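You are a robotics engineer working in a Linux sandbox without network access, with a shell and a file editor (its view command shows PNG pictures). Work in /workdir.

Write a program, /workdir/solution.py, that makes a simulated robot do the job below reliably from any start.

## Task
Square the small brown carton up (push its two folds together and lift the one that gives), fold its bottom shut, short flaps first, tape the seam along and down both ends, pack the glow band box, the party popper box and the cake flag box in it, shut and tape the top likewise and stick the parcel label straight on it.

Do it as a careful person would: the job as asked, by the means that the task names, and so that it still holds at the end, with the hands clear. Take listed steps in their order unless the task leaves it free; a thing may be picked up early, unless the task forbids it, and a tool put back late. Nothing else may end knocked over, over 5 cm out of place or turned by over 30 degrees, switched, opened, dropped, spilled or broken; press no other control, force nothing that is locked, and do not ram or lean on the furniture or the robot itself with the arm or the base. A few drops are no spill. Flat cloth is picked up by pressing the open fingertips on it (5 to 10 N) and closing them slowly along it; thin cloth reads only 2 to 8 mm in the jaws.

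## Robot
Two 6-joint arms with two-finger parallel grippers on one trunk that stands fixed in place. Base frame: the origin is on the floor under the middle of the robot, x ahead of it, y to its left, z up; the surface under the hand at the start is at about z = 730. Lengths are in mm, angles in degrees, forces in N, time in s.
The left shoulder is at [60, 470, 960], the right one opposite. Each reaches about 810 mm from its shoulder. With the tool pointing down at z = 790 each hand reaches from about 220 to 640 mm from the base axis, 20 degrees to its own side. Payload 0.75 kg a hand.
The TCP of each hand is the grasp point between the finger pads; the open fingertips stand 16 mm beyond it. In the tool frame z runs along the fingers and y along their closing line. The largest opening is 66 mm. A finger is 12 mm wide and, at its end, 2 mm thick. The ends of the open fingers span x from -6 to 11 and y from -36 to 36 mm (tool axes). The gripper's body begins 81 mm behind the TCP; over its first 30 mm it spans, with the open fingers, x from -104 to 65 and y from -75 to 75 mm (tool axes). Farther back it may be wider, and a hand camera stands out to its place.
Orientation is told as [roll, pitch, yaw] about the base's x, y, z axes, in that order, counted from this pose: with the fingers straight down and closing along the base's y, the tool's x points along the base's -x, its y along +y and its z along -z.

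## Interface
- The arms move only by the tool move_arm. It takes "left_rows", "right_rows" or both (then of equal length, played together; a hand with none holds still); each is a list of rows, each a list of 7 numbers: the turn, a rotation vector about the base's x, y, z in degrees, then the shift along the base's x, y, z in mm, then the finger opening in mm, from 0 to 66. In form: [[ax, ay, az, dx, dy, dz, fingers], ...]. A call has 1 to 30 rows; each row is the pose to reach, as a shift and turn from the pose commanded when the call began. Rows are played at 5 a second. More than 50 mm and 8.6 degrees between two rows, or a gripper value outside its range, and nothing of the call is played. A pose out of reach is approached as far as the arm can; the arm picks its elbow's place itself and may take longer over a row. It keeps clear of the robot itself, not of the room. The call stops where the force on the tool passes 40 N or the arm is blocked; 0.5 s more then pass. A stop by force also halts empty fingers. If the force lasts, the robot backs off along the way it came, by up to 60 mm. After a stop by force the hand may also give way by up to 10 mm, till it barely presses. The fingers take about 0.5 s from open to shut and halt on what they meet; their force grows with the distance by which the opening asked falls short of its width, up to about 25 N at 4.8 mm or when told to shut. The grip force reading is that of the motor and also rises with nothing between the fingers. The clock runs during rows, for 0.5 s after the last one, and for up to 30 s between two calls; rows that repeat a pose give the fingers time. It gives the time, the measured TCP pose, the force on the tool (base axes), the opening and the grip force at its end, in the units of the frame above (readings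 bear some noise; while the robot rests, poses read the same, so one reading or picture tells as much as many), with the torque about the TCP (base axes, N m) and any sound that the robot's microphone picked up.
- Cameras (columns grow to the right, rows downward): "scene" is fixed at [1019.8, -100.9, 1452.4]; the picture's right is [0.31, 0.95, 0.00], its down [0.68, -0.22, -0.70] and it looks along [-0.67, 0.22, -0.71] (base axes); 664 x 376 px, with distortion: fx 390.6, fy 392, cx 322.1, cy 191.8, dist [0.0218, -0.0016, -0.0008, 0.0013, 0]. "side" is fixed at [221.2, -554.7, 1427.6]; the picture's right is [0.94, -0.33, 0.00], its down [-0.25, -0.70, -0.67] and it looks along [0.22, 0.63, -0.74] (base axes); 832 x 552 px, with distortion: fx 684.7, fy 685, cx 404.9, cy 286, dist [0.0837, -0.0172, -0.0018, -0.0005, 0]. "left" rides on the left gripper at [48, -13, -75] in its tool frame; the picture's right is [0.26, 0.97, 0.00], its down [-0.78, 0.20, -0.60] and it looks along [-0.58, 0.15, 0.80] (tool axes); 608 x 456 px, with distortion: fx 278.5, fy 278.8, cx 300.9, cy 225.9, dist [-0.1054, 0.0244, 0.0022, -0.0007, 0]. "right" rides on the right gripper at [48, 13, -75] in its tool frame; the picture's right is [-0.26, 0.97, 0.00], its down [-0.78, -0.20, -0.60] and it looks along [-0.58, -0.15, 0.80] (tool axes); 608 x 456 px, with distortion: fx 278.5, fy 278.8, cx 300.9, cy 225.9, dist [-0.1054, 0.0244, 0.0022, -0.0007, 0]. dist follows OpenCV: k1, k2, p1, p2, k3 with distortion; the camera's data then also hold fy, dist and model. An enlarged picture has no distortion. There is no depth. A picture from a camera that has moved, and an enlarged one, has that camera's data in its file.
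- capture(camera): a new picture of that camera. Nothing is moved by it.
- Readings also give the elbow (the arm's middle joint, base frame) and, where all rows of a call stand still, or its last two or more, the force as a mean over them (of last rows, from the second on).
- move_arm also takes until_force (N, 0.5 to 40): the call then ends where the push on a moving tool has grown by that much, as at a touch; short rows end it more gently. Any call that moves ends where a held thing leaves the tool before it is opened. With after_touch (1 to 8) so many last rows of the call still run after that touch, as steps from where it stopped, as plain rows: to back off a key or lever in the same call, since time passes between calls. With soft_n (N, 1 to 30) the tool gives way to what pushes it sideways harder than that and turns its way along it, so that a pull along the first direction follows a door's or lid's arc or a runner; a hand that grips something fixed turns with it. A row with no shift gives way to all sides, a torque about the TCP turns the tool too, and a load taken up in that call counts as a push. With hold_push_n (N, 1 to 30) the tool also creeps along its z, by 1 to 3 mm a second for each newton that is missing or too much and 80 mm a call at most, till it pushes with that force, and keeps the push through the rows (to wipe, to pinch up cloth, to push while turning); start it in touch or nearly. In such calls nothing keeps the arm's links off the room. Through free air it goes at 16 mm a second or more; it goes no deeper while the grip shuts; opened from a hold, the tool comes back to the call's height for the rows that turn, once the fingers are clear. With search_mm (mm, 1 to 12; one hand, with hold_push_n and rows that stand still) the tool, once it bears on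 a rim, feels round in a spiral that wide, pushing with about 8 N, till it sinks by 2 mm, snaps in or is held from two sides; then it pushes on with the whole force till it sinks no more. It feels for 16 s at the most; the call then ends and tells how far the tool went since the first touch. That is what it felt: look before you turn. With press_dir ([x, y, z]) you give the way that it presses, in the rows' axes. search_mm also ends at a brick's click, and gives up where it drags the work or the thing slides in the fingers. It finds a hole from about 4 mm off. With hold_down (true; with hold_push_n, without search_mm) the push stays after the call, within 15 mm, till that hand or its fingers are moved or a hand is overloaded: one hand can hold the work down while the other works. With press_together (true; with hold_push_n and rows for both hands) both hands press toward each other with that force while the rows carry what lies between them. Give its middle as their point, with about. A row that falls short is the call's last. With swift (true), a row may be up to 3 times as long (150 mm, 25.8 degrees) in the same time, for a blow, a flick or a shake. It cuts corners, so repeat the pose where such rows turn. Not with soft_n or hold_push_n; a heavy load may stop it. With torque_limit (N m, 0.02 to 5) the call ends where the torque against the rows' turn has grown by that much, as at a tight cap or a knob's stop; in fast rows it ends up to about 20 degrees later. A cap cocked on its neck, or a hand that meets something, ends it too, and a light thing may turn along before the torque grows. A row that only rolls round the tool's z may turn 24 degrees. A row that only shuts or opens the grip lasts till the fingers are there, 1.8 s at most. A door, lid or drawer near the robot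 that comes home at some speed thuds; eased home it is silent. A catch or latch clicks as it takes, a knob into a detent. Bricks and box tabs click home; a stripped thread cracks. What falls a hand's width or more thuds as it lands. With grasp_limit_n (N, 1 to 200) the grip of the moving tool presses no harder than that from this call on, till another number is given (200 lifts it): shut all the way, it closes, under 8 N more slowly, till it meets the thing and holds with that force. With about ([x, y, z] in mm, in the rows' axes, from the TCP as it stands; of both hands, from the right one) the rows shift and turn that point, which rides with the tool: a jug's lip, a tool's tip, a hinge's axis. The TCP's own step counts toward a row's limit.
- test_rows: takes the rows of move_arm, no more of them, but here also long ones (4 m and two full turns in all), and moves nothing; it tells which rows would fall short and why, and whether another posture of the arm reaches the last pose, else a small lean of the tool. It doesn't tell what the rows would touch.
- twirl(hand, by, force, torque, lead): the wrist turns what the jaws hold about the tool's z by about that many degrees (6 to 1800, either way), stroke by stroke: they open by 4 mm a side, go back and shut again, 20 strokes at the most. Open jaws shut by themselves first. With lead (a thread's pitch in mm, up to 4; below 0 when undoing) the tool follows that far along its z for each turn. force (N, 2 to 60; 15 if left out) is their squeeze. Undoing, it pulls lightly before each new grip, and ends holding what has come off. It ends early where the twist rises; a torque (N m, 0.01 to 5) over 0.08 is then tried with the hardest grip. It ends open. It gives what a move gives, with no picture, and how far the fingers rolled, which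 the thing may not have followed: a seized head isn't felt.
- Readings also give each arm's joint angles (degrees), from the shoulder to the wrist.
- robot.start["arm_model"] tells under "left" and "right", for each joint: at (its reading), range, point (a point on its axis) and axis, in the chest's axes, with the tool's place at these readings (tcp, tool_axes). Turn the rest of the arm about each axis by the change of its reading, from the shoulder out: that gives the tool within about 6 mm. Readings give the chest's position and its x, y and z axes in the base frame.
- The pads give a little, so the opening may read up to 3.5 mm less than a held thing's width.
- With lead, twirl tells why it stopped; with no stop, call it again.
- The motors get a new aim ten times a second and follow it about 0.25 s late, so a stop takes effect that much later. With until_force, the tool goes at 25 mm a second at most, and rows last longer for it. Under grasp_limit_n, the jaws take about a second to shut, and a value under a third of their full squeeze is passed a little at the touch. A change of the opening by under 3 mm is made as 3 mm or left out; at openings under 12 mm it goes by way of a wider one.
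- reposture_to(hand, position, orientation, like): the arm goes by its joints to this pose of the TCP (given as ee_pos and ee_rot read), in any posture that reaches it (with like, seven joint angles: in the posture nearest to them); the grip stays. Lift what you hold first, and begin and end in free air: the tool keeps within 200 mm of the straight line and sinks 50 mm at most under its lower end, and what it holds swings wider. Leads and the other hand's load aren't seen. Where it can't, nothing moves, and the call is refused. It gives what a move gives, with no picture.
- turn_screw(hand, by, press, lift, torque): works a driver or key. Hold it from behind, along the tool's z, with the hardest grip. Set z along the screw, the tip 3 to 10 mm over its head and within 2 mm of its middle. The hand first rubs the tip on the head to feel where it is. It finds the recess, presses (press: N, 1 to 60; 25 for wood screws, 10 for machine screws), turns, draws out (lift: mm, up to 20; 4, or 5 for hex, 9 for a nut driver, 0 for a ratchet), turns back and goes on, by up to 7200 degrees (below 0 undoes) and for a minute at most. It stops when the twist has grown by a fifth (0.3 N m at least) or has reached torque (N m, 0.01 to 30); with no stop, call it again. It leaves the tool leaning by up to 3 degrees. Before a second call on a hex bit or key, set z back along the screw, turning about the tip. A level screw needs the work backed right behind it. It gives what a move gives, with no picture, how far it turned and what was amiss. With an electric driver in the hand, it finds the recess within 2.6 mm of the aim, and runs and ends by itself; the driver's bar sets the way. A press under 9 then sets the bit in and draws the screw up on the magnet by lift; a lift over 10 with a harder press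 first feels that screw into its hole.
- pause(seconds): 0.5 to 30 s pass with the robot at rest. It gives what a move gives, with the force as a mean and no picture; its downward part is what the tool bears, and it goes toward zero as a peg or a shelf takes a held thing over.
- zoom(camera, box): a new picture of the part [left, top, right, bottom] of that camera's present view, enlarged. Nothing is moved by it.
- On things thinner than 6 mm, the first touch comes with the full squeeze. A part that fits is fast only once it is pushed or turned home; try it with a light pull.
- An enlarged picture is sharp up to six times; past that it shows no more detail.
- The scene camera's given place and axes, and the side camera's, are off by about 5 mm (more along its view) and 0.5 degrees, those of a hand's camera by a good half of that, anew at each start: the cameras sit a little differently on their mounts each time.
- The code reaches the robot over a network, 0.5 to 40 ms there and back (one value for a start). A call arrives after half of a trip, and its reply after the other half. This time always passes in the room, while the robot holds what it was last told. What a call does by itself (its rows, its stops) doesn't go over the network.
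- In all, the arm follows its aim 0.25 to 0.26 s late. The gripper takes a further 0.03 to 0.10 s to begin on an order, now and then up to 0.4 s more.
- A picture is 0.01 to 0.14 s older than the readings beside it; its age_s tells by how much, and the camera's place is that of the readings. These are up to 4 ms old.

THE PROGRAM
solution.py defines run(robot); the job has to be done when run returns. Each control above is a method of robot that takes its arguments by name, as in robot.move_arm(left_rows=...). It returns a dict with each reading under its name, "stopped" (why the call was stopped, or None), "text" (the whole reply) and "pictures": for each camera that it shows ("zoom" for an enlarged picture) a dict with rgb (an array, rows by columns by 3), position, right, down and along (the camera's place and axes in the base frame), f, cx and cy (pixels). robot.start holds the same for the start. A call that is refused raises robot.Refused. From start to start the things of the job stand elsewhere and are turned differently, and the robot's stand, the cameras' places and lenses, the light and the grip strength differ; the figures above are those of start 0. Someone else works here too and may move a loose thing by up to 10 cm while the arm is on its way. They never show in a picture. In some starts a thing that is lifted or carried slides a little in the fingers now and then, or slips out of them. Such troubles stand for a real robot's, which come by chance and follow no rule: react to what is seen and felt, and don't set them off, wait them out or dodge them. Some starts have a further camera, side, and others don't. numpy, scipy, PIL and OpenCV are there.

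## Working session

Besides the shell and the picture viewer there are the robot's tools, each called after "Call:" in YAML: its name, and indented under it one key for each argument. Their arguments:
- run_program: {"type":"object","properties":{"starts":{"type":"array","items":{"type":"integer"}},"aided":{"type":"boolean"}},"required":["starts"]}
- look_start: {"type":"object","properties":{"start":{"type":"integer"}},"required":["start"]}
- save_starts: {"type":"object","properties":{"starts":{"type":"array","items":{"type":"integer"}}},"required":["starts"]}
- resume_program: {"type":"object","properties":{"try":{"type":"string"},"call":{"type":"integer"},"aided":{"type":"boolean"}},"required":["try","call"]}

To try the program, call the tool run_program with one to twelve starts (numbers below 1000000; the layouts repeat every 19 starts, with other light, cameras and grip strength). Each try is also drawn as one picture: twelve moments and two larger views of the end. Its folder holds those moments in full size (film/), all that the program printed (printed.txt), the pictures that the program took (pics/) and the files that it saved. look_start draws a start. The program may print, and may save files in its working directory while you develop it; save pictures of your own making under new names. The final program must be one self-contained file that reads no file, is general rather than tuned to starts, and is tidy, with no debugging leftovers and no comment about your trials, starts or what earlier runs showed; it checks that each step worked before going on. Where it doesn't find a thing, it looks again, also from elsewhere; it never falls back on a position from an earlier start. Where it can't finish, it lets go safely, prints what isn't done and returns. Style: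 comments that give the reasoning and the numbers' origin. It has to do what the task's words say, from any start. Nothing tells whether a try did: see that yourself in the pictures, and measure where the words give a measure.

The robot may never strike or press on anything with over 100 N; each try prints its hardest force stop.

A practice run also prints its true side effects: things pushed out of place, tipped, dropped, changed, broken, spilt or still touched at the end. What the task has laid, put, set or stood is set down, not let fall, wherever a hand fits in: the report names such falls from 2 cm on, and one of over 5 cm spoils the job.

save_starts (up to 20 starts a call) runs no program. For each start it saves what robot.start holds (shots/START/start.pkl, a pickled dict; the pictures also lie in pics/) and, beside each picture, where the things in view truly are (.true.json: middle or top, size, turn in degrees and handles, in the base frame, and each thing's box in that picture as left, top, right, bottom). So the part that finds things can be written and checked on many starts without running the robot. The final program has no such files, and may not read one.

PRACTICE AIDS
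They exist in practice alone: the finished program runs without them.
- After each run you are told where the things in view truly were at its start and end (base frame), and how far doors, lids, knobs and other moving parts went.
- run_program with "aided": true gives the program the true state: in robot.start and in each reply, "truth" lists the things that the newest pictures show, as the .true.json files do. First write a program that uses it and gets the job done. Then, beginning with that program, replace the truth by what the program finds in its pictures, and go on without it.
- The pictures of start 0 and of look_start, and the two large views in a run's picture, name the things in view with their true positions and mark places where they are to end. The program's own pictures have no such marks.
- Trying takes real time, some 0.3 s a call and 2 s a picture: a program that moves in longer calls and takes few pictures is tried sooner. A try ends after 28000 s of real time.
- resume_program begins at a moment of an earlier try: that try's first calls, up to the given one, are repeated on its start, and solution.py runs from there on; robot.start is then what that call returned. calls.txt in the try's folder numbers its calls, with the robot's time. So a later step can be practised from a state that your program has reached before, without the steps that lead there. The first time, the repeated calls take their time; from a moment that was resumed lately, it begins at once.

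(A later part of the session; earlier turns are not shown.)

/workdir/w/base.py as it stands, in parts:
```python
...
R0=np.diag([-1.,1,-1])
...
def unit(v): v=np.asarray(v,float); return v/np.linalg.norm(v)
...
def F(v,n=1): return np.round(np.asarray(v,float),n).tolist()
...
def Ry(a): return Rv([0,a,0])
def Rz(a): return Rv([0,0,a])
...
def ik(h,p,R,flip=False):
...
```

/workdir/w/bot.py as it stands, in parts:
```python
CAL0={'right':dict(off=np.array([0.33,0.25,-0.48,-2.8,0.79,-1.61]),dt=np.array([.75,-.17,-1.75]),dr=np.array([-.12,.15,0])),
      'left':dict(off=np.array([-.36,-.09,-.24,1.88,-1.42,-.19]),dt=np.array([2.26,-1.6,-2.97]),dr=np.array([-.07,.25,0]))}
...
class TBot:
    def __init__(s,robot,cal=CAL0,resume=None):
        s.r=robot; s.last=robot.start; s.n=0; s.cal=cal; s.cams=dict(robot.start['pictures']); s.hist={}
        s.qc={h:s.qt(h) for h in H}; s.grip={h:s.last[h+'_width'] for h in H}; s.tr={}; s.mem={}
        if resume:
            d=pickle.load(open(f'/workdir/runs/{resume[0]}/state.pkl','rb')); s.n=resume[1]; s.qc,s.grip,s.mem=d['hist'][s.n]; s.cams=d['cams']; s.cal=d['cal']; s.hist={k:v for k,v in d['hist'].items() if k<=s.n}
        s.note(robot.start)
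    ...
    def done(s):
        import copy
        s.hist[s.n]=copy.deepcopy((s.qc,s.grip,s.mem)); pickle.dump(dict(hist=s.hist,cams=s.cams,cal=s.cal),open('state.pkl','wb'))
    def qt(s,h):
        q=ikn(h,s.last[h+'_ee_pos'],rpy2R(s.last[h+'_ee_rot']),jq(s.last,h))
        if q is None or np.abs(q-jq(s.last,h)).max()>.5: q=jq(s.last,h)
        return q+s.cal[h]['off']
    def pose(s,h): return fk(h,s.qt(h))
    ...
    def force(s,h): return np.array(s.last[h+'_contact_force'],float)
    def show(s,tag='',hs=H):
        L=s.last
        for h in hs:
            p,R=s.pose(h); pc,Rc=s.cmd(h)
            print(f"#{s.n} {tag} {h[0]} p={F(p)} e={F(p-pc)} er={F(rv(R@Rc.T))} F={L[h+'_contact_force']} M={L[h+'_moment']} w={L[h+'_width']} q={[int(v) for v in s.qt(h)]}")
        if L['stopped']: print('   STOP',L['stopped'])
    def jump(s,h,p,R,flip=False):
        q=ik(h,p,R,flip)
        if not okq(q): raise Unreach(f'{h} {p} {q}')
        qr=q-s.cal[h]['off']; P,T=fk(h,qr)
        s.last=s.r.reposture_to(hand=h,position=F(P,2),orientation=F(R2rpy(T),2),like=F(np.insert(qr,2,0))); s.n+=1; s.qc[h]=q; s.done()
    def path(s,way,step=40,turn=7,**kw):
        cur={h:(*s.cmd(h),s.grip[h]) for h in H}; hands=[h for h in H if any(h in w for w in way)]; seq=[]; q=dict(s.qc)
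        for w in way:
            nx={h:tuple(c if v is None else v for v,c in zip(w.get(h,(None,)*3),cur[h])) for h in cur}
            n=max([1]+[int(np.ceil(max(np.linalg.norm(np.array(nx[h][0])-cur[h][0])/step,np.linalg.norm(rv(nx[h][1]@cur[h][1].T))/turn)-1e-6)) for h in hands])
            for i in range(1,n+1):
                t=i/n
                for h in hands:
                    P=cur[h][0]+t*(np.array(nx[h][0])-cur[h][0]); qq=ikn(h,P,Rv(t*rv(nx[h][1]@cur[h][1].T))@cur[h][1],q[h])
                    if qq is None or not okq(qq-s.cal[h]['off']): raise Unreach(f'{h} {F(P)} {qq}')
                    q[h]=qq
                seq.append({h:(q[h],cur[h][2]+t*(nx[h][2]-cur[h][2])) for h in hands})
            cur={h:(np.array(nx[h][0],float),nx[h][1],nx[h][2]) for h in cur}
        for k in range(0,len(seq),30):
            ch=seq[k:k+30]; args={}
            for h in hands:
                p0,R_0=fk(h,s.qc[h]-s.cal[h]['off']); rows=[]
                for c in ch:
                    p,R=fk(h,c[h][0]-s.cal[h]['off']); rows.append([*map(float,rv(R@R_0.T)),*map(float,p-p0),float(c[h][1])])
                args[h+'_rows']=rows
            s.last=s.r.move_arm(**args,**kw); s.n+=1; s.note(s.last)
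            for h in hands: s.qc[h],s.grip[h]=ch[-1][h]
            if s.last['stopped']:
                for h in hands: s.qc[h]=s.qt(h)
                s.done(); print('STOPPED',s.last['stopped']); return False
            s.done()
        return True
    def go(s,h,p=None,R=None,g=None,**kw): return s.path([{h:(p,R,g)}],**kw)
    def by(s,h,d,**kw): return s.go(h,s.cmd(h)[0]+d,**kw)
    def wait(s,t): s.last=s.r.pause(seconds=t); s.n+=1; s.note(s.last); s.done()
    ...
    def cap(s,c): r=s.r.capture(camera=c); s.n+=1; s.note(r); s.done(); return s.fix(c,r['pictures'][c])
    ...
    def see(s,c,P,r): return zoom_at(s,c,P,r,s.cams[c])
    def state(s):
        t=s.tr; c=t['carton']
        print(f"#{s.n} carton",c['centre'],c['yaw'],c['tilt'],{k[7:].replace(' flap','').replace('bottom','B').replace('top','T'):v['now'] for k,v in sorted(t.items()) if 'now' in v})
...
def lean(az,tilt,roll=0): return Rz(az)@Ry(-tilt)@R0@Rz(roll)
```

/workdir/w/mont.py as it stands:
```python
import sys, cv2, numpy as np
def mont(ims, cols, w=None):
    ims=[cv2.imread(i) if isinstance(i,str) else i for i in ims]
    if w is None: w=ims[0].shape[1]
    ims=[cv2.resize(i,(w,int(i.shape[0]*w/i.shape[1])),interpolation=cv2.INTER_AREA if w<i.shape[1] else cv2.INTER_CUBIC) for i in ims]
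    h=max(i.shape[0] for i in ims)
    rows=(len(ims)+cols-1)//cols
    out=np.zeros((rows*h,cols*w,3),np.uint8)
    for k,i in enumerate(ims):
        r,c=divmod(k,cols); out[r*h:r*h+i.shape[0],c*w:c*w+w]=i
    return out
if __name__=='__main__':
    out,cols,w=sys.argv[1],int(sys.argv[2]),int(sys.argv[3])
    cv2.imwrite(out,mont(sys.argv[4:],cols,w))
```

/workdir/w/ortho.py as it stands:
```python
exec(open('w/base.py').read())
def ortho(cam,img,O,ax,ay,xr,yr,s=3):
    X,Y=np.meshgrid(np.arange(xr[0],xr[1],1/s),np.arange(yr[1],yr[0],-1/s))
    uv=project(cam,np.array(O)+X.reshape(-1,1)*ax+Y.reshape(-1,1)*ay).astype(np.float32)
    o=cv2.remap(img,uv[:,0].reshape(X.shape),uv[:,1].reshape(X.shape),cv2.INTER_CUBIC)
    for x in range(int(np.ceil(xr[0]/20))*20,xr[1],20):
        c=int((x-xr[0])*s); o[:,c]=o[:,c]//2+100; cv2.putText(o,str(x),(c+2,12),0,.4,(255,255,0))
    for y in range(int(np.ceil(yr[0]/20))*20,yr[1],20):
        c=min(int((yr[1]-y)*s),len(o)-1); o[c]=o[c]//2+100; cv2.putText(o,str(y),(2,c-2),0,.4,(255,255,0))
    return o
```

View /workdir/w/m1.png

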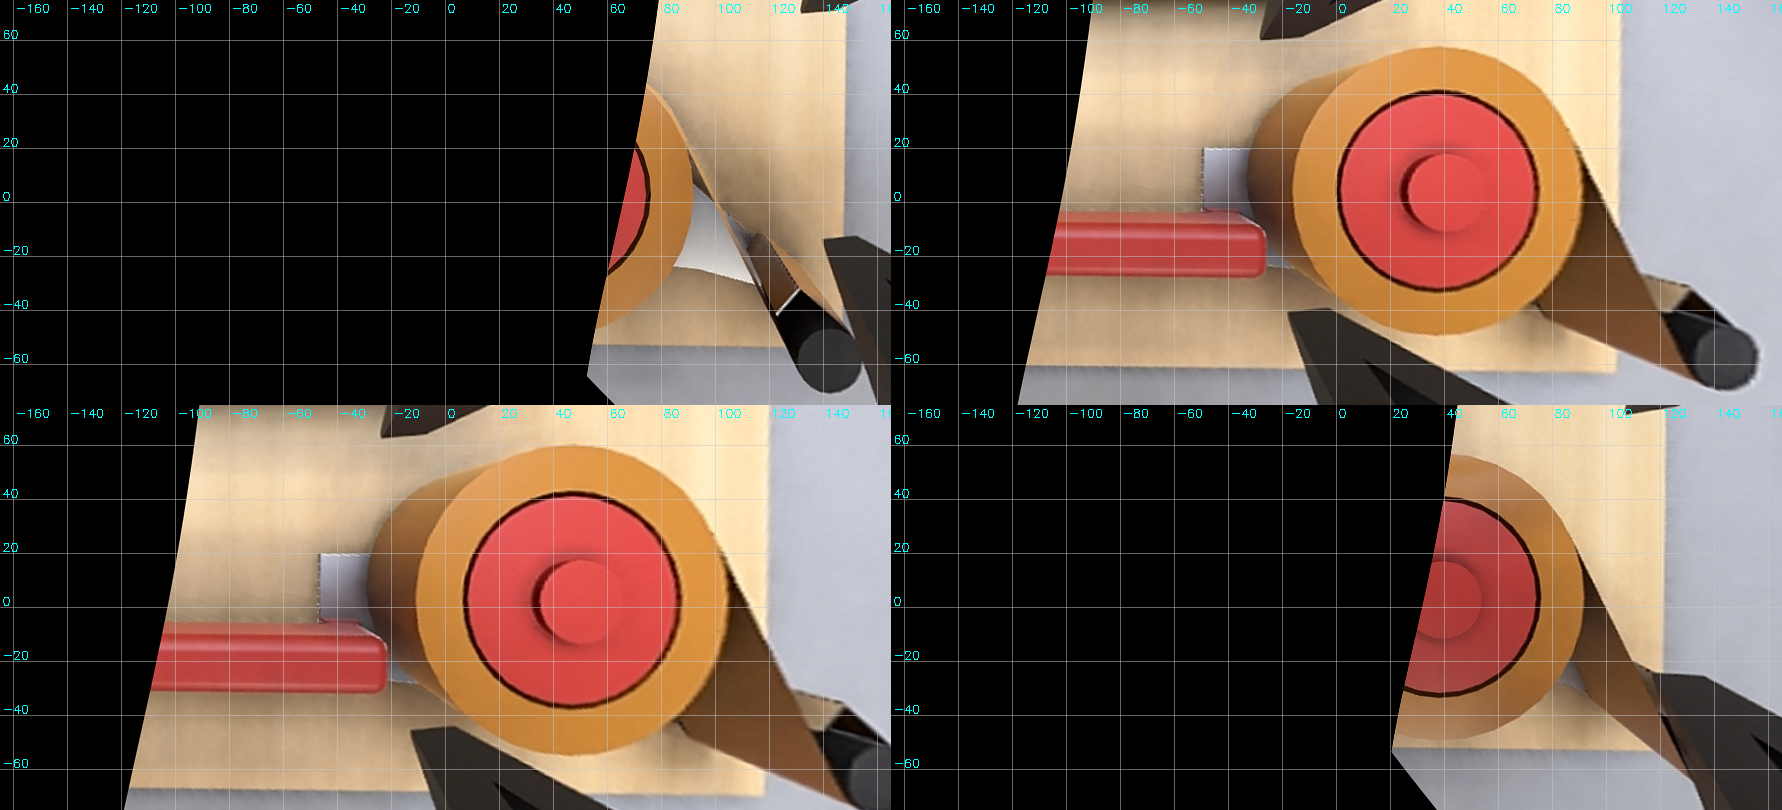

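```bash
cd /workdir
python3 - <<'E'
s=open('w/bot.py').read()
s=s.replace("            for h in hands: s.qc[h],s.grip[h]=ch[-1][h]\n","            for h in hands: s.log.append((h,s.n,np.array([s.qc[h]]+[c[h][0] for c in ch]),s.qt(h),s.force(h),s.last[h+'_moment'])); s.qc[h],s.grip[h]=ch[-1][h]\n")
s=s.replace("s.tr={}; s.mem={}","s.tr={}; s.mem={}; s.log=[]").replace("cal=s.cal),open","cal=s.cal,log=s.log),open")
open('w/bot.py','w').write(s)
E
cat > w/e4.py <<'E'
def gun(b,tag):
    b.cap('right'); t=b.tr['red tape gun']; p,R=b.pose('right')
    print(tag,{k:t[k] for k in t if k not in('name','size')},'in hand c',F(R.T@(t['centre']-p)),'h',F(R.T@(t['handles'][0]-p)))
def run(robot):
    b=TBot(robot); h='right'; A=Rz(-5); G=np.array([454,-370,768.])
    P=G+A@[-52,-19,-6]; R=A@R0
    b.jump(h,P+[0,0,150],R); b.go(h,P+[0,0,30],g=50); b.go(h,P); b.show('at',[h]); gun(b,'before')
    b.go(h,g=0); b.go(h); b.show('shut',[h]); print(b.last['right_gripper_force']); gun(b,'shut')
    b.by(h,[0,0,80],step=15); b.show('up',[h]); gun(b,'up'); b.see('scene',P+[30,0,60],260)
    b.wait(3); gun(b,'wait')
    b.by(h,[0,0,100])
    b.go(h,[330,-200,1000],lean(50,90,-120)); b.show('turned',[h]); gun(b,'turned'); b.see('scene',[380,-200,950],300)
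    b.wait(3); gun(b,'wait')
E
cat w/base.py w/bot.py w/e4.py > solution.py; python3 - <<'E'
exec(open('w/base.py').read()); exec(open('w/bot.py').read())
for r in(-135,-120,120,135): R=lean(50,90,r); print(r,F(-R[:,0],2),F(ik('right',[330,-200,1000],R)))
E
```

```text
-135 [-0.54, 0.45, -0.71] [39.6, -3.8, 155.2, 168.1, 61.9, 50.6]
-120 [-0.66, 0.56, -0.5] [39.6, -3.8, 155.2, 168.1, 61.9, 65.6]
120 [0.66, -0.56, -0.5] [39.6, -3.8, 155.2, 168.1, 61.9, -54.4]
135 [0.54, -0.45, -0.71] [39.6, -3.8, 155.2, 168.1, 61.9, -39.4]
```

```bash
cd /workdir; sed -i 's/b.go(h,\[330,-200,1000\],lean(50,90,-120))/b.jump(h,[330,-200,1000],lean(50,90,-120),True)/' w/e4.py; cat w/base.py w/bot.py w/e4.py > solution.py; cat > w/last.sh <<'E'
#!/bin/bash
# usage: w/last.sh [cols] [width] [pattern] : montage of the newest run's pictures
d=$(ls -d runs/*/ | sort | tail -1); python3 w/mont.py w/m1.png ${1:-3} ${2:-600} $(ls $d/pics/*.png | grep -v '/000_' | grep -E "${3:-.}"); echo $d; ls $d/pics/*.png | grep -v '/000_' | grep -E "${3:-.}" | xargs -n1 basename | tr '\n' ' '
E
chmod +x w/last.sh
```

```text
(no output)
```

Call:
run_program:
  starts: [0]
  aided: true

```text
start 0: the program crashed; ended at 12 s after 14 calls; force stops 0; side effects: ship gun is still touched; picture: runs/006_start0/film.png
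truly, at the start (base frame, mm): small brown carton middle [415.0, 80.0, 732.0], turned -111.0 degrees; glow band box middle [407.0, -246.0, 757.0], turned -5.0 degrees; small brown carton inside top [373.0, 96.0, 808.0], turned -111.0 degrees; party popper box middle [438.0, 362.0, 760.0], turned -93.0 degrees; cake flag box middle [353.0, 366.0, 755.0], turned -93.0 degrees; parcel label middle [553.0, 355.0, 814.0], turned -93.0 degrees; small brown carton back wall middle [361.0, -60.0, 741.0], turned to 178.0 degrees (shut 90.0, open 0.0); small brown carton right wall middle [348.0, -93.0, 734.0], turned to 2.0 degrees (shut 90.0, open 0.0); small brown carton back bottom flap middle [278.0, -28.0, 741.0], turned to 0.0 degrees (shut 90.0, open 0.0); small brown carton back top flap middle [444.0, -92.0, 741.0], turned to 0.0 degrees (shut 90.0, open 0.0); small brown carton right bottom flap middle [269.0, -62.0, 734.0], turned to -0.0 degrees (shut 90.0, open 0.0); small brown carton right top flap middle [427.0, -124.0, 734.0], turned to -0.0 degrees (shut 90.0, open 0.0); order board middle [478.0, 360.0, 734.0], turned -93.0 degrees; label feeder middle [579.0, 354.0, 776.0], turned -93.0 degrees; yellow birthday t-shirt middle [400.0, 619.0, 758.0], its own corners (two of the hem, then the upper outer ends) [[337.0, 637.0, 732.0], [366.0, 550.0, 732.0], [396.0, 523.0, 731.0], [356.0, 701.0, 731.0]], the middle of its top edge [500.0, 598.0, 732.0], 20% lying open; small brown carton front bottom flap middle [332.0, 112.0, 732.0], turned to 0.0 degrees (shut 90.0, open 0.0)
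truly, at the end (base frame, mm): small brown carton middle [415.0, 80.0, 732.0], turned -111.0 degrees; glow band box middle [407.0, -246.0, 757.0], turned -5.0 degrees; small brown carton inside top [373.0, 96.0, 808.0], turned -111.0 degrees; party popper box middle [438.0, 362.0, 760.0], turned -93.0 degrees; cake flag box middle [353.0, 366.0, 755.0], turned -93.0 degrees; parcel label middle [553.0, 355.0, 814.0], turned -93.0 degrees; red tape gun middle [444.0, -368.0, 887.0], turned -6.0 degrees; tape gun board middle [458.0, -341.0, 734.0], turned -95.0 degrees; order board middle [478.0, 360.0, 734.0], turned -93.0 degrees; label feeder middle [579.0, 354.0, 776.0], turned -93.0 degrees; yellow birthday t-shirt middle [400.0, 619.0, 758.0], its own corners (two of the hem, then the upper outer ends) [[337.0, 637.0, 732.0], [366.0, 550.0, 732.0], [396.0, 523.0, 731.0], [356.0, 701.0, 731.0]], the middle of its top edge [500.0, 598.0, 732.0], 20% lying open; small brown carton right top flap middle [427.0, -124.0, 734.0], turned to -0.0 degrees (shut 90.0, open 0.0); small brown carton back top flap middle [444.0, -92.0, 741.0], turned to 0.0 degrees (shut 90.0, open 0.0); small brown carton right wall middle [348.0, -93.0, 734.0], turned to 2.0 degrees (shut 90.0, open 0.0); small brown carton back wall middle [361.0, -60.0, 741.0], turned to 178.0 degrees (shut 90.0, open 0.0); small brown carton right bottom flap middle [269.0, -62.0, 734.0], turned to -0.0 degrees (shut 90.0, open 0.0)
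truly, parts that move: small brown carton back wall turns from 90 (shut) to 0 (open) degrees: 178 at the start, 178 to 178 on the way, 178 at the end; small brown carton right wall turns from 90 (shut) to 0 (open) degrees: 2 at the start, 2 to 2 on the way, 2 at the end; small brown carton back bottom flap turns from 90 (shut) to 0 (open) degrees: 0 at the start, 0 to 0 on the way, 0 at the end; small brown carton back top flap turns from 90 (shut) to 0 (open) degrees: 0 at the start, 0 to 0 on the way, 0 at the end; small brown carton right bottom flap turns from 90 (shut) to 0 (open) degrees: -0 at the start, -0 to -0 on the way, -0 at the end; small brown carton right top flap turns from 90 (shut) to 0 (open) degrees: -0 at the start, -0 to -0 on the way, -0 at the end; small brown carton front bottom flap turns from 90 (shut) to 0 (open) degrees: 0 at the start, 0 to 0 on the way, 0 at the end
#3 at r p=[399.6, -385.0, 763.4] e=[-1.0, -0.6, 1.4] er=[0.2, 0.1, 0.1] F=[2.7, 0.9, 3.3] M=[-0.08, 0.23, 0.05] w=50.0 q=[13, 24, 120, 0, 35, 18]
before {'centre': [454.0, -370.0, 768.0], 'yaw': -5.0, 'tilt': 0, 'foot_top_z': [739.0, 797.0], 'handles': [[360.0, -379.0, 768.0]]} in hand c [-52.9, 19.5, -4.6] h [40.0, 2.6, -4.5]
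#6 shut r p=[399.4, -385.1, 761.9] e=[-1.2, -0.7, -0.1] er=[0.1, 0.1, 0.1] F=[-2.5, -0.1, 7.1] M=[0.04, -0.12, -0.04] w=21.8 q=[13, 24, 120, 0, 34, 18]
25.2
shut {'centre': [455.0, -369.0, 768.0], 'yaw': -6.0, 'tilt': 0, 'foot_top_z': [739.0, 797.0], 'handles': [[360.0, -377.0, 768.0]]} in hand c [-54.0, 20.9, -6.2] h [40.0, 4.7, -6.0]
#8 up r p=[391.2, -387.3, 824.8] e=[-9.3, -2.9, -17.2] er=[-0.7, 2.8, -0.1] F=[-1.8, 0.0, -9.5] M=[-0.07, -0.11, 0.03] w=22.0 q=[14, 15, 119, 0, 48, 19]
up {'centre': [447.0, -370.0, 811.0], 'yaw': -5.0, 'tilt': 18, 'foot_top_z': [734.0, 888.0], 'handles': [[358.0, -380.0, 841.0]]} in hand c [-54.6, 22.4, 10.9] h [34.5, 4.1, -14.6]
wait {'centre': [448.0, -370.0, 812.0], 'yaw': -5.0, 'tilt': 19, 'foot_top_z': [733.0, 891.0], 'handles': [[358.0, -380.0, 843.0]]} in hand c [-55.1, 22.5, 12.1] h [34.9, 4.1, -14.6]
Traceback (most recent call last):
  File "solution.py", line 204, in run
    b.jump(h,[330,-200,1000],lean(50,90,-120),True); b.show('turned',[h]); gun(b,'turned'); b.see('scene',[380,-200,950],300)
    ~~~~~~^^^^^^^^^^^^^^^^^^^^^^^^^^^^^^^^^^^^^^^^^
  File "solution.py", line 144, in jump
    s.last=s.r.reposture_to(hand=h,position=F(P,2),orientation=F(R2rpy(T),2),like=F(np.insert(qr,2,0))); s.n+=1; s.qc[h]=q; s.done()
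           ~~~~~~~~~~~~~~~~^^^^^^^^^^^^^^^^^^^^^^^^^^^^^^^^^^^^^^^^^^^^^^^^^^^^^^^^^^^^^^^^^^^^^^^^^^^^
Refused: it found no way there; nothing moved
```

```bash
cd /workdir; w/last.sh 4 450
```

```text
runs/006_start0/
004_right.png 008_right.png 010_right.png 011_zoom.png 014_right.png 
```

View /workdir/w/m1.png

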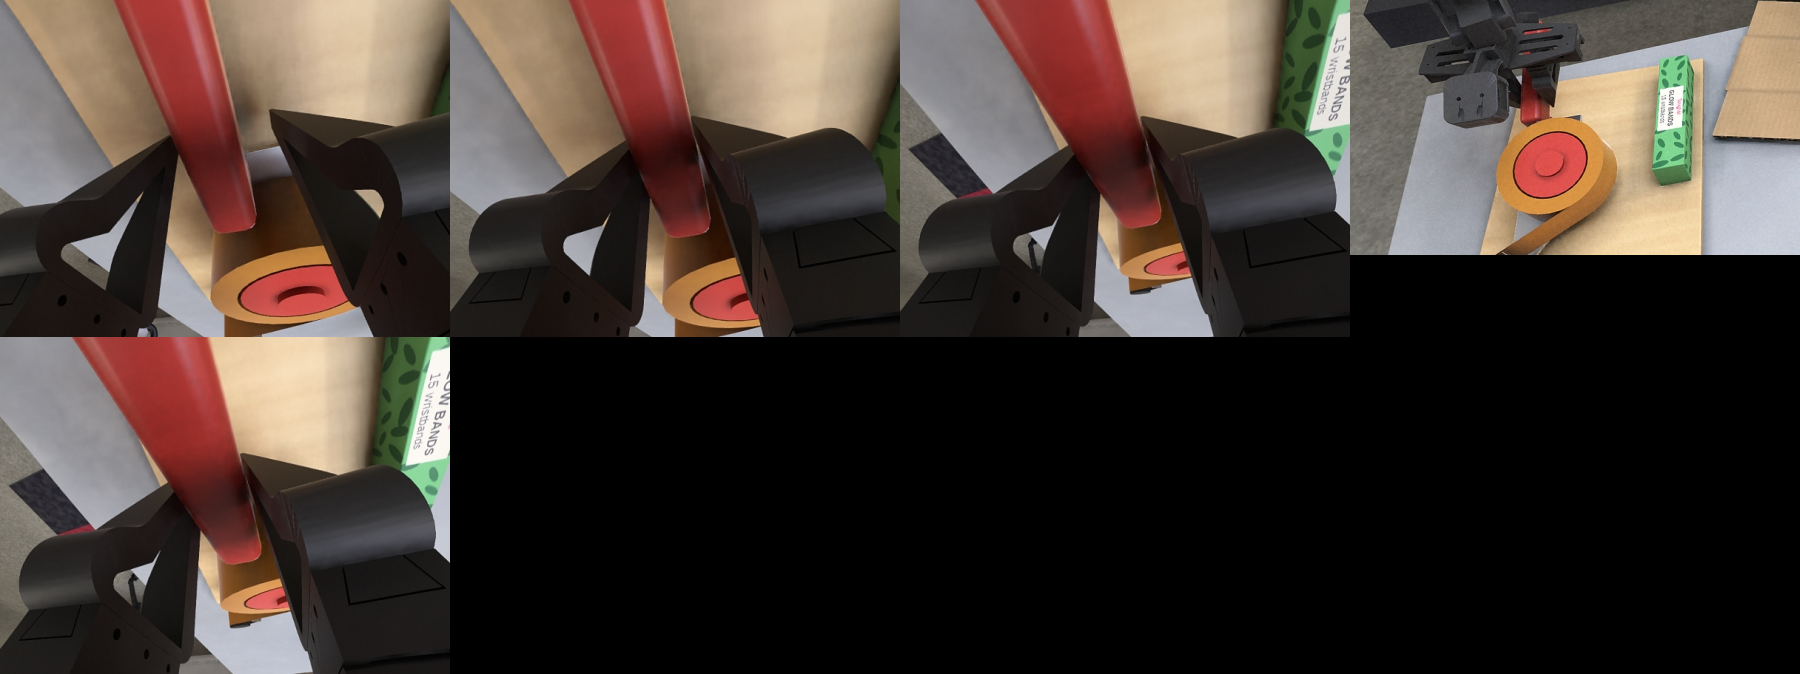

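```bash
cd /workdir
cat > w/e4.py <<'E'
def gun(b,tag):
    b.cap('right'); t=b.tr['red tape gun']; p,R=b.pose('right'); d=R.T@unit(np.array(t['centre'])-t['handles'][0])
    print(tag,{k:t[k] for k in t if k not in('name','size')},'in hand c',F(R.T@(t['centre']-p)),'h',F(R.T@(t['handles'][0]-p)),'beta',F(np.degrees(np.arctan2(d[2],d[0]))))
def run(robot):
    b=TBot(robot); h='right'; A=Rz(-5); G=np.array([454,-370,768.])
    P=G+A@[-56,-18,-5]; R=A@R0@Rz(-179.9)
    b.jump(h,P+[0,0,150],A@R0@Rz(-90)); b.go(h,None,R); b.go(h,P+[0,0,30],g=50); b.go(h,P); b.show('at',[h])
    b.go(h,g=0); b.go(h); b.show('shut',[h]); gun(b,'shut')
    N=G+A@[150,-18,-29]
    for a in (20,40,55,70):
        b.go(h,N+A@Ry(a)@A.T@(P-N)+[0,0,20],step=15); b.show('up',[h]); gun(b,f'up{a}')
    b.see('side',b.pose(h)[0]-[0,0,40],260);b.see('scene',b.pose(h)[0]-[0,0,40],260)
    b.by(h,[-60,0,40]); b.wait(3); gun(b,'wait')
    b.go(h,[400,-250,1030],lean(30,0,-90)); b.go(h,None,lean(30,45,0)); b.show('turned',[h]); gun(b,'turned');b.see('side',b.pose(h)[0]-[0,0,40],260); b.see('scene',b.pose(h)[0]-[0,0,40],260)
E
cat w/base.py w/bot.py w/e4.py > solution.py
```

```text
(no output)
```

Call:
run_program:
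  starts: [0]
  aided: true

```text
start 0: the program ran to its end; ended at 26 s after 25 calls; force stops 0; side effects: ship gun is still touched; picture: runs/007_start0/film.png
truly, at the start (base frame, mm): small brown carton middle [415.0, 80.0, 732.0], turned -111.0 degrees; glow band box middle [407.0, -246.0, 757.0], turned -5.0 degrees; small brown carton inside top [373.0, 96.0, 808.0], turned -111.0 degrees; party popper box middle [438.0, 362.0, 760.0], turned -93.0 degrees; cake flag box middle [353.0, 366.0, 755.0], turned -93.0 degrees; parcel label middle [553.0, 355.0, 814.0], turned -93.0 degrees; small brown carton back wall middle [361.0, -60.0, 741.0], turned to 178.0 degrees (shut 90.0, open 0.0); small brown carton right wall middle [348.0, -93.0, 734.0], turned to 2.0 degrees (shut 90.0, open 0.0); small brown carton back bottom flap middle [278.0, -28.0, 741.0], turned to 0.0 degrees (shut 90.0, open 0.0); small brown carton back top flap middle [444.0, -92.0, 741.0], turned to 0.0 degrees (shut 90.0, open 0.0); small brown carton right bottom flap middle [269.0, -62.0, 734.0], turned to -0.0 degrees (shut 90.0, open 0.0); small brown carton right top flap middle [427.0, -124.0, 734.0], turned to -0.0 degrees (shut 90.0, open 0.0); order board middle [478.0, 360.0, 734.0], turned -93.0 degrees; label feeder middle [579.0, 354.0, 776.0], turned -93.0 degrees; yellow birthday t-shirt middle [400.0, 619.0, 758.0], its own corners (two of the hem, then the upper outer ends) [[337.0, 637.0, 732.0], [366.0, 550.0, 732.0], [396.0, 523.0, 731.0], [356.0, 701.0, 731.0]], the middle of its top edge [500.0, 598.0, 732.0], 20% lying open; small brown carton front bottom flap middle [332.0, 112.0, 732.0], turned to 0.0 degrees (shut 90.0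, open 0.0)
truly, at the end (base frame, mm): small brown carton middle [415.0, 80.0, 732.0], turned -111.0 degrees; glow band box middle [407.0, -246.0, 757.0], turned -5.0 degrees; small brown carton inside top [373.0, 96.0, 808.0], turned -111.0 degrees; party popper box middle [438.0, 362.0, 760.0], turned -93.0 degrees; cake flag box middle [353.0, 366.0, 755.0], turned -93.0 degrees; parcel label middle [553.0, 355.0, 814.0], turned -93.0 degrees; red tape gun middle [397.0, -267.0, 947.0], turned -152.0 degrees; order board middle [478.0, 360.0, 734.0], turned -93.0 degrees; label feeder middle [579.0, 354.0, 776.0], turned -93.0 degrees; tape gun board middle [459.0, -341.0, 734.0], turned -95.0 degrees; small brown carton right top flap middle [427.0, -124.0, 734.0], turned to -0.0 degrees (shut 90.0, open 0.0); yellow birthday t-shirt middle [400.0, 619.0, 758.0], its own corners (two of the hem, then the upper outer ends) [[337.0, 637.0, 732.0], [366.0, 550.0, 732.0], [396.0, 523.0, 731.0], [356.0, 701.0, 731.0]], the middle of its top edge [500.0, 598.0, 732.0], 20% lying open; small brown carton back top flap middle [444.0, -92.0, 741.0], turned to 0.0 degrees (shut 90.0, open 0.0); small brown carton right wall middle [348.0, -93.0, 734.0], turned to 2.0 degrees (shut 90.0, open 0.0); small brown carton back wall middle [361.0, -60.0, 741.0], turned to 178.0 degrees (shut 90.0, open 0.0); small brown carton right bottom flap middle [269.0, -62.0, 734.0], turned to -0.0 degrees (shut 90.0, open 0.0)
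truly, parts that move: small brown carton back wall turns from 90 (shut) to 0 (open) degrees: 178 at the start, 178 to 178 on the way, 178 at the end; small brown carton right wall turns from 90 (shut) to 0 (open) degrees: 2 at the start, 2 to 2 on the way, 2 at the end; small brown carton back bottom flap turns from 90 (shut) to 0 (open) degrees: 0 at the start, 0 to 0 on the way, 0 at the end; small brown carton back top flap turns from 90 (shut) to 0 (open) degrees: 0 at the start, 0 to 0 on the way, 0 at the end; small brown carton right bottom flap turns from 90 (shut) to 0 (open) degrees: -0 at the start, -0 to -0 on the way, -0 at the end; small brown carton right top flap turns from 90 (shut) to 0 (open) degrees: -0 at the start, -0 to -0 on the way, -0 at the end; small brown carton front bottom flap turns from 90 (shut) to 0 (open) degrees: 0 at the start, 0 to 0 on the way, 0 at the end; small brown carton left bottom flap turns from 90 (shut) to 0 (open) degrees: 0 at the start, 0 to 0 on the way, 0 at the end
#4 at r p=[395.3, -384.2, 762.5] e=[-1.4, -1.2, -0.5] er=[-0.2, 0.6, -0.2] F=[-0.6, -0.8, 3.7] M=[-0.03, 0.24, -0.05] w=50.0 q=[14, 24, 121, 0, 35, -160]
#6 shut r p=[395.8, -384.3, 760.9] e=[-0.8, -1.2, -2.1] er=[-0.1, 0.4, -0.3] F=[3.3, -0.2, 10.1] M=[-0.13, 0.3, -0.01] w=21.8 q=[14, 24, 121, 0, 34, -160]
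shut {'centre': [455.0, -369.0, 768.0], 'yaw': -6.0, 'tilt': 0, 'foot_top_z': [739.0, 797.0], 'handles': [[360.0, -376.0, 768.0]]} in hand c [57.4, -20.8, -7.5] h [-36.5, -4.8, -6.8] beta -0.4
#8 up r p=[406.6, -385.8, 833.8] e=[-10.6, -1.0, -18.3] er=[-0.8, 3.1, -0.2] F=[-2.0, -0.9, -9.6] M=[0.01, -0.11, -0.05] w=21.8 q=[13, 16, 114, 0, 51, -161]
up20 {'centre': [467.0, -369.0, 818.0], 'yaw': -5.0, 'tilt': 22, 'foot_top_z': [730.0, 905.0], 'handles': [[379.0, -378.0, 853.0]]} in hand c [59.3, -22.6, 12.3] h [-29.2, -4.9, -17.8] beta 18.8
#10 up r p=[453.4, -388.6, 895.4] e=[-6.6, -0.0, -14.4] er=[-0.4, 2.2, -0.2] F=[-7.6, -1.0, -5.8] M=[0.01, 0.02, -0.03] w=22.0 q=[11, 16, 100, 0, 65, -163]
up40 {'centre': [507.0, -371.0, 859.0], 'yaw': -5.0, 'tilt': 43, 'foot_top_z': [732.0, 987.0], 'handles': [[438.0, -381.0, 924.0]]} in hand c [53.0, -22.8, 34.2] h [-17.1, -5.9, -28.0] beta 41.6
#12 up r p=[498.6, -391.4, 929.7] e=[-5.1, 1.0, -11.8] er=[-0.3, 1.8, -0.1] F=[-11.6, -1.6, -6.2] M=[0.01, 0.04, -0.06] w=21.8 q=[10, 21, 85, 0, 74, -164]
up55 {'centre': [550.0, -372.0, 888.0], 'yaw': -5.0, 'tilt': 50, 'foot_top_z': [752.0, 1025.0], 'handles': [[489.0, -384.0, 960.0]]} in hand c [50.7, -24.3, 39.9] h [-11.2, -6.3, -30.1] beta 48.5
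#14 up r p=[550.6, -396.3, 947.5] e=[-3.5, 0.5, -13.3] er=[-0.3, 1.9, 0.0] F=[-15.2, -1.9, -7.9] M=[-0.05, 0.02, 0.0] w=21.8 q=[8, 30, 66, 0, 84, -166]
up70 {'centre': [602.0, -376.0, 906.0], 'yaw': -5.0, 'tilt': 50, 'foot_top_z': [769.0, 1043.0], 'handles': [[541.0, -388.0, 978.0]]} in hand c [50.7, -25.1, 39.7] h [-11.3, -7.2, -30.2] beta 48.5
wait {'centre': [546.0, -380.0, 935.0], 'yaw': -6.0, 'tilt': 51, 'foot_top_z': [796.0, 1074.0], 'handles': [[486.0, -392.0, 1008.0]]} in hand c [50.8, -24.4, 39.8] h [-11.8, -6.2, -29.6] beta 48.0
#22 turned r p=[400.1, -250.2, 1013.0] e=[0.1, -0.2, -17.0] er=[-1.4, 2.6, 0.0] F=[9.1, 5.1, -2.4] M=[0.0, 0.24, -0.05] w=21.8 q=[34, -13, 123, -5, 27, 8]
turned {'centre': [397.0, -267.0, 947.0], 'yaw': -152.0, 'tilt': 89, 'foot_top_z': [793.0, 1101.0], 'handles': [[389.0, -252.0, 1041.0]]} in hand c [52.4, -13.1, 41.6] h [-10.9, 4.0, -27.8] beta 47.6
```

```bash
cd /workdir; w/last.sh 2 700 zoom
```

```text
runs/007_start0/
018_zoom.png 019_zoom.png 028_zoom.png 029_zoom.png 
```

View /workdir/w/m1.png

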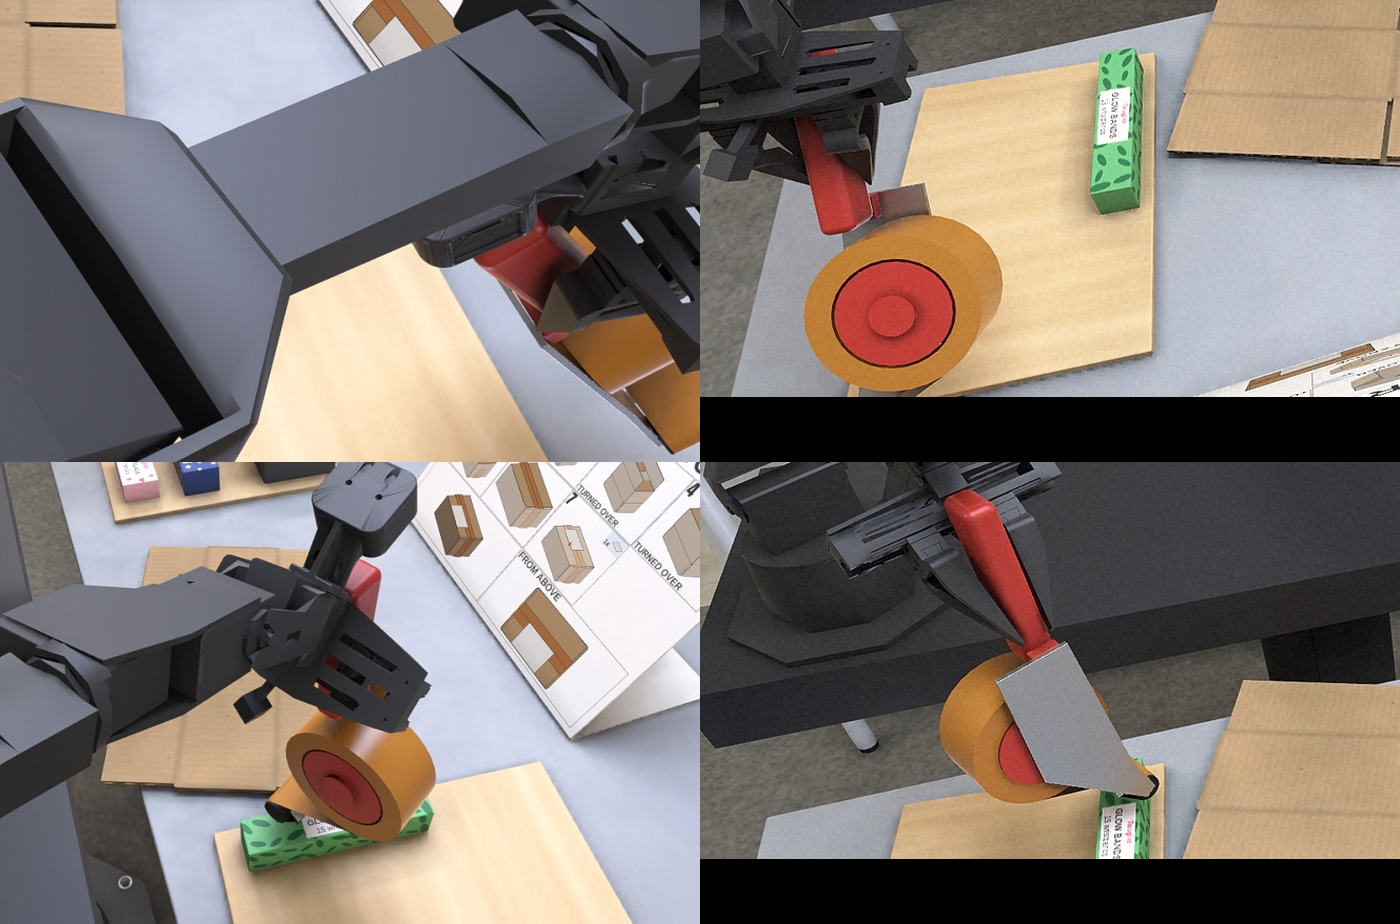

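```bash
cd /workdir
cat > w/gunlib.py <<'E'
ROLLER=np.array([143,-53,0.])
def inhand(beta=48,o=(51.5,-18.5,41)):
    c,s=np.cos(np.radians(beta)),np.sin(np.radians(beta)); return np.array(o,float),np.array([[c,0,s],[0,-1,0],[s,0,-c]]).T
def gunR(az,al):
    d=Rz(az)[:,0]; Z=np.array([0,0,1.]); c,s=np.cos(np.radians(al)),np.sin(np.radians(al)); x=-(c*d+s*Z); y=-s*d+c*Z
    return np.column_stack([x,y,np.cross(x,y)])
def guntool(P,az,al,ih=None):
    o,Q=ih or inhand(); R=gunR(az,al)@Q.T; return np.array(P,float)-R@(o+Q@ROLLER),R
def roller(b,ih=None):
    o,Q=ih or inhand(); p,R=b.pose('right'); return p+R@(o+Q@ROLLER)
def gun(b,tag):
    b.cap('right'); t=b.tr['red tape gun']; p,R=b.pose('right'); d=R.T@(np.array(t['centre'])-t['handles'][0])
    print(f'#{b.n}',tag,'roller',F(roller(b)),'F',F(b.force('right')),'foot',t['foot_top_z'][0],'c',F(R.T@(t['centre']-p)),'beta',F(np.degrees(np.arctan2(d[2],d[0]))),'yw',F(np.degrees(np.arctan2(-d[1],np.hypot(d[0],d[2])))),b.last['right_width'],[l for l in b.last['text'].split('\n') if 'ound' in l or 'hear' in l])
E
cat > w/e5.py <<'E'
def run(robot):
    b=TBot(robot,resume=('007_start0',25)); h='right'; az=110; d=Rz(az)[:,0]
    P=np.array([420,-130,755.])
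    b.go(h,*guntool(P+[0,0,60],az,75)); b.go(h,*guntool(P+[0,0,10],az,75)); gun(b,'above')
    for z in (2,-3,-8): b.go(h,*guntool(P+[0,0,z],az,75)); gun(b,f'z{z}')
    b.see('scene',P+[0,40,30],150)
    for s in (20,50,100):
        b.go(h,*guntool(P+[0,0,-8]+s*d,az,75),step=8); gun(b,f's{s}')
    b.see('scene',P+[0,40,30],150); print(b.last['text'])
    b.go(h,*guntool(P+[0,0,40]+100*d,az,75),step=8); gun(b,f'up'); b.see('scene',P+[0,40,30],150); b.state(); print(list(b.tr))
E
cat w/base.py w/bot.py w/gunlib.py w/e5.py > solution.py
```

```text
(no output)
```

Call:
resume_program:
  try: "007_start0"
  call: 25
  aided: true

```text
start 0: the program ran to its end; ended at 36 s after 20 calls; force stops 0; side effects: ship gun is still touched; picture: runs/008_start0/film.png
truly, at the start (base frame, mm): small brown carton middle [415.0, 80.0, 732.0], turned -111.0 degrees; glow band box middle [407.0, -246.0, 757.0], turned -5.0 degrees; small brown carton inside top [373.0, 96.0, 808.0], turned -111.0 degrees; party popper box middle [438.0, 362.0, 760.0], turned -93.0 degrees; cake flag box middle [353.0, 366.0, 755.0], turned -93.0 degrees; parcel label middle [553.0, 355.0, 814.0], turned -93.0 degrees; small brown carton back wall middle [361.0, -60.0, 741.0], turned to 178.0 degrees (shut 90.0, open 0.0); small brown carton right wall middle [348.0, -93.0, 734.0], turned to 2.0 degrees (shut 90.0, open 0.0); small brown carton back bottom flap middle [278.0, -28.0, 741.0], turned to 0.0 degrees (shut 90.0, open 0.0); small brown carton back top flap middle [444.0, -92.0, 741.0], turned to 0.0 degrees (shut 90.0, open 0.0); small brown carton right bottom flap middle [269.0, -62.0, 734.0], turned to -0.0 degrees (shut 90.0, open 0.0); small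 brown carton right top flap middle [427.0, -124.0, 734.0], turned to -0.0 degrees (shut 90.0, open 0.0); order board middle [478.0, 360.0, 734.0], turned -93.0 degrees; label feeder middle [579.0, 354.0, 776.0], turned -93.0 degrees; yellow birthday t-shirt middle [400.0, 619.0, 758.0], its own corners (two of the hem, then the upper outer ends) [[337.0, 637.0, 732.0], [366.0, 550.0, 732.0], [396.0, 523.0, 731.0], [356.0, 701.0, 731.0]], the middle of its top edge [500.0, 598.0, 732.0], 20% lying open; small brown carton front bottom flap middle [332.0, 112.0, 732.0], turned to 0.0 degrees (shut 90.0, open 0.0)
truly, at the end (base frame, mm): small brown carton middle [415.0, 80.0, 732.0], turned -111.0 degrees; glow band box middle [407.0, -246.0, 757.0], turned -5.0 degrees; small brown carton inside top [373.0, 96.0, 808.0], turned -111.0 degrees; party popper box middle [438.0, 362.0, 760.0], turned -93.0 degrees; cake flag box middle [353.0, 366.0, 755.0], turned -93.0 degrees; parcel label middle [553.0, 355.0, 814.0], turned -93.0 degrees; red tape gun middle [380.0, -49.0, 923.0], turned -87.0 degrees; small brown carton back wall middle [361.0, -60.0, 741.0], turned to 178.0 degrees (shut 90.0, open 0.0); small brown carton back top flap middle [444.0, -92.0, 741.0], turned to 0.4 degrees (shut 90.0, open 0.0); small brown carton right wall middle [348.0, -93.0, 734.0], turned to 2.0 degrees (shut 90.0, open 0.0); small brown carton back bottom flap middle [278.0, -28.0, 741.0], turned to 0.0 degrees (shut 90.0, open 0.0); small brown carton right top flap middle [427.0, -124.0, 734.0], turned to 0.0 degrees (shut 90.0, open 0.0); small brown carton left wall middle [428.0, 112.0, 738.0], turned to 2.0 degrees (shut 90.0, open 0.0); small brown carton right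 bottom flap middle [269.0, -62.0, 734.0], turned to 0.0 degrees (shut 90.0, open 0.0); small brown carton front top flap middle [498.0, 48.0, 732.0], turned to 0.0 degrees (shut 90.0, open 0.0); small brown carton front bottom flap middle [332.0, 112.0, 732.0], turned to 0.0 degrees (shut 90.0, open 0.0)
truly, parts that move: small brown carton back wall turns from 90 (shut) to 0 (open) degrees: 178 at the start, 178 to 178 on the way, 178 at the end; small brown carton right wall turns from 90 (shut) to 0 (open) degrees: 2 at the start, 2 to 2 on the way, 2 at the end; small brown carton back bottom flap turns from 90 (shut) to 0 (open) degrees: 0 at the start, 0 to 0 on the way, 0 at the end; small brown carton back top flap turns from 90 (shut) to 0 (open) degrees: 0 at the start, 0 to 0.4 on the way, 0.4 at the end; small brown carton right bottom flap turns from 90 (shut) to 0 (open) degrees: -0 at the start, -0 to -0 on the way, 0 at the end; small brown carton right top flap turns from 90 (shut) to 0 (open) degrees: -0 at the start, -0 to -0 on the way, 0 at the end; small brown carton front bottom flap turns from 90 (shut) to 0 (open) degrees: 0 at the start, 0 to 0 on the way, 0 at the end; small brown carton left bottom flap turns from 90 (shut) to 0 (open) degrees: 0 at the start, 0 to 0 on the way, 0 at the end
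#28 above roller [412.0, -131.7, 758.2] F [0.3, 2.0, 0.3] foot 743.0 c [53.0, -12.7, 39.0] beta 47.5 yw 10.7 21.8 []
#30 z2 roller [413.2, -131.7, 751.1] F [0.5, 1.9, 1.6] foot 736.0 c [52.9, -13.0, 39.0] beta 47.9 yw 10.5 21.8 []
#32 z-3 roller [417.8, -131.1, 750.8] F [1.6, 2.4, 5.5] foot 737.0 c [52.6, -13.2, 39.0] beta 48.0 yw 10.9 21.8 []
#34 z-8 roller [421.5, -130.6, 750.6] F [1.2, 3.8, 9.1] foot 737.0 c [53.3, -13.5, 38.3] beta 47.0 yw 11.1 21.8 []
#37 s20 roller [418.8, -120.4, 749.7] F [-4.0, -9.9, 6.7] foot 736.0 c [53.0, -13.8, 37.6] beta 46.5 yw 11.9 21.8 []
#39 s50 roller [410.0, -93.3, 750.2] F [-3.6, -10.2, 7.0] foot 737.0 c [52.9, -14.7, 37.4] beta 46.7 yw 12.6 22.0 []
#41 s100 roller [394.2, -45.2, 750.5] F [-3.0, -11.4, 5.3] foot 738.0 c [53.3, -15.7, 34.9] beta 44.7 yw 13.1 22.0 []
clock: 34.7
left_ee_pos: [420.0, 431.1, 1000.7]
left_ee_rot: [0.0, 0.7, 0.0]
left_contact_force: [-0.4, -0.8, 0.6]
left_moment: [0.02, 0.03, 0.02]
left_width: 66.0
left_gripper_force: 0.0
left_joint angles: [6.1, 2.0, 0.0, 99.0, 0.1, 79.7, 6.0]
left_elbow: [130.0, 463.1, 1258.0]
right_ee_pos: [389.3, -18.5, 953.8]
right_ee_rot: [-17.2, -39.7, 30.1]
right_contact_force: [-3.0, -11.4, 5.3]
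right_moment: [-0.41, -0.28, 0.2]
right_width: 22.0
right_gripper_force: 24.9
right_joint angles: [66.2, 28.9, 0.0, 79.2, -44.8, 57.9, 62.3]
right_elbow: [139.2, -290.1, 1194.0]
right joints allow a turn about the tool's z of: [110.0, -230.0]
chest position: [-0.2, 0.0, 959.9]
chest axes: [[1.0, 0.0, 0.0001], [0.0, 1.0, 0.0], [-0.0001, 0.0, 1.0]]
#44 up roller [378.2, -43.7, 771.2] F [-3.8, -9.6, -8.8] foot 756.0 c [54.9, -13.1, 36.4] beta 45.1 yw 10.8 21.8 []
#45 carton [415.0, 80.0, 732.0] -111.0 0 {'back B': 0.0, 'back T': 0.4, 'back wall': 178.0, 'front B': 0.0, 'front T': 0.0, 'left T': 0.0, 'left wall': 2.0, 'right B': 0.0, 'right T': 0.0, 'right wall': 2.0}
['carton', 'glow band box', 'carton inside', 'party popper box', 'cake flag box', 'parcel label', 'red tape gun', 'order board', 'label feeder', 'tape gun board', 'carton right top flap', 'yellow birthday t-shirt', 'carton back top flap', 'carton right wall', 'carton back wall', 'carton right bottom flap', 'carton back bottom flap', 'carton front top flap', 'carton left top flap', 'carton left wall', 'carton front bottom flap']
```

```bash
cd /workdir; w/last.sh 3 600 zoom
```

```text
runs/008_start0/
030_zoom.png 041_zoom.png 049_zoom.png 052_zoom.png 
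```

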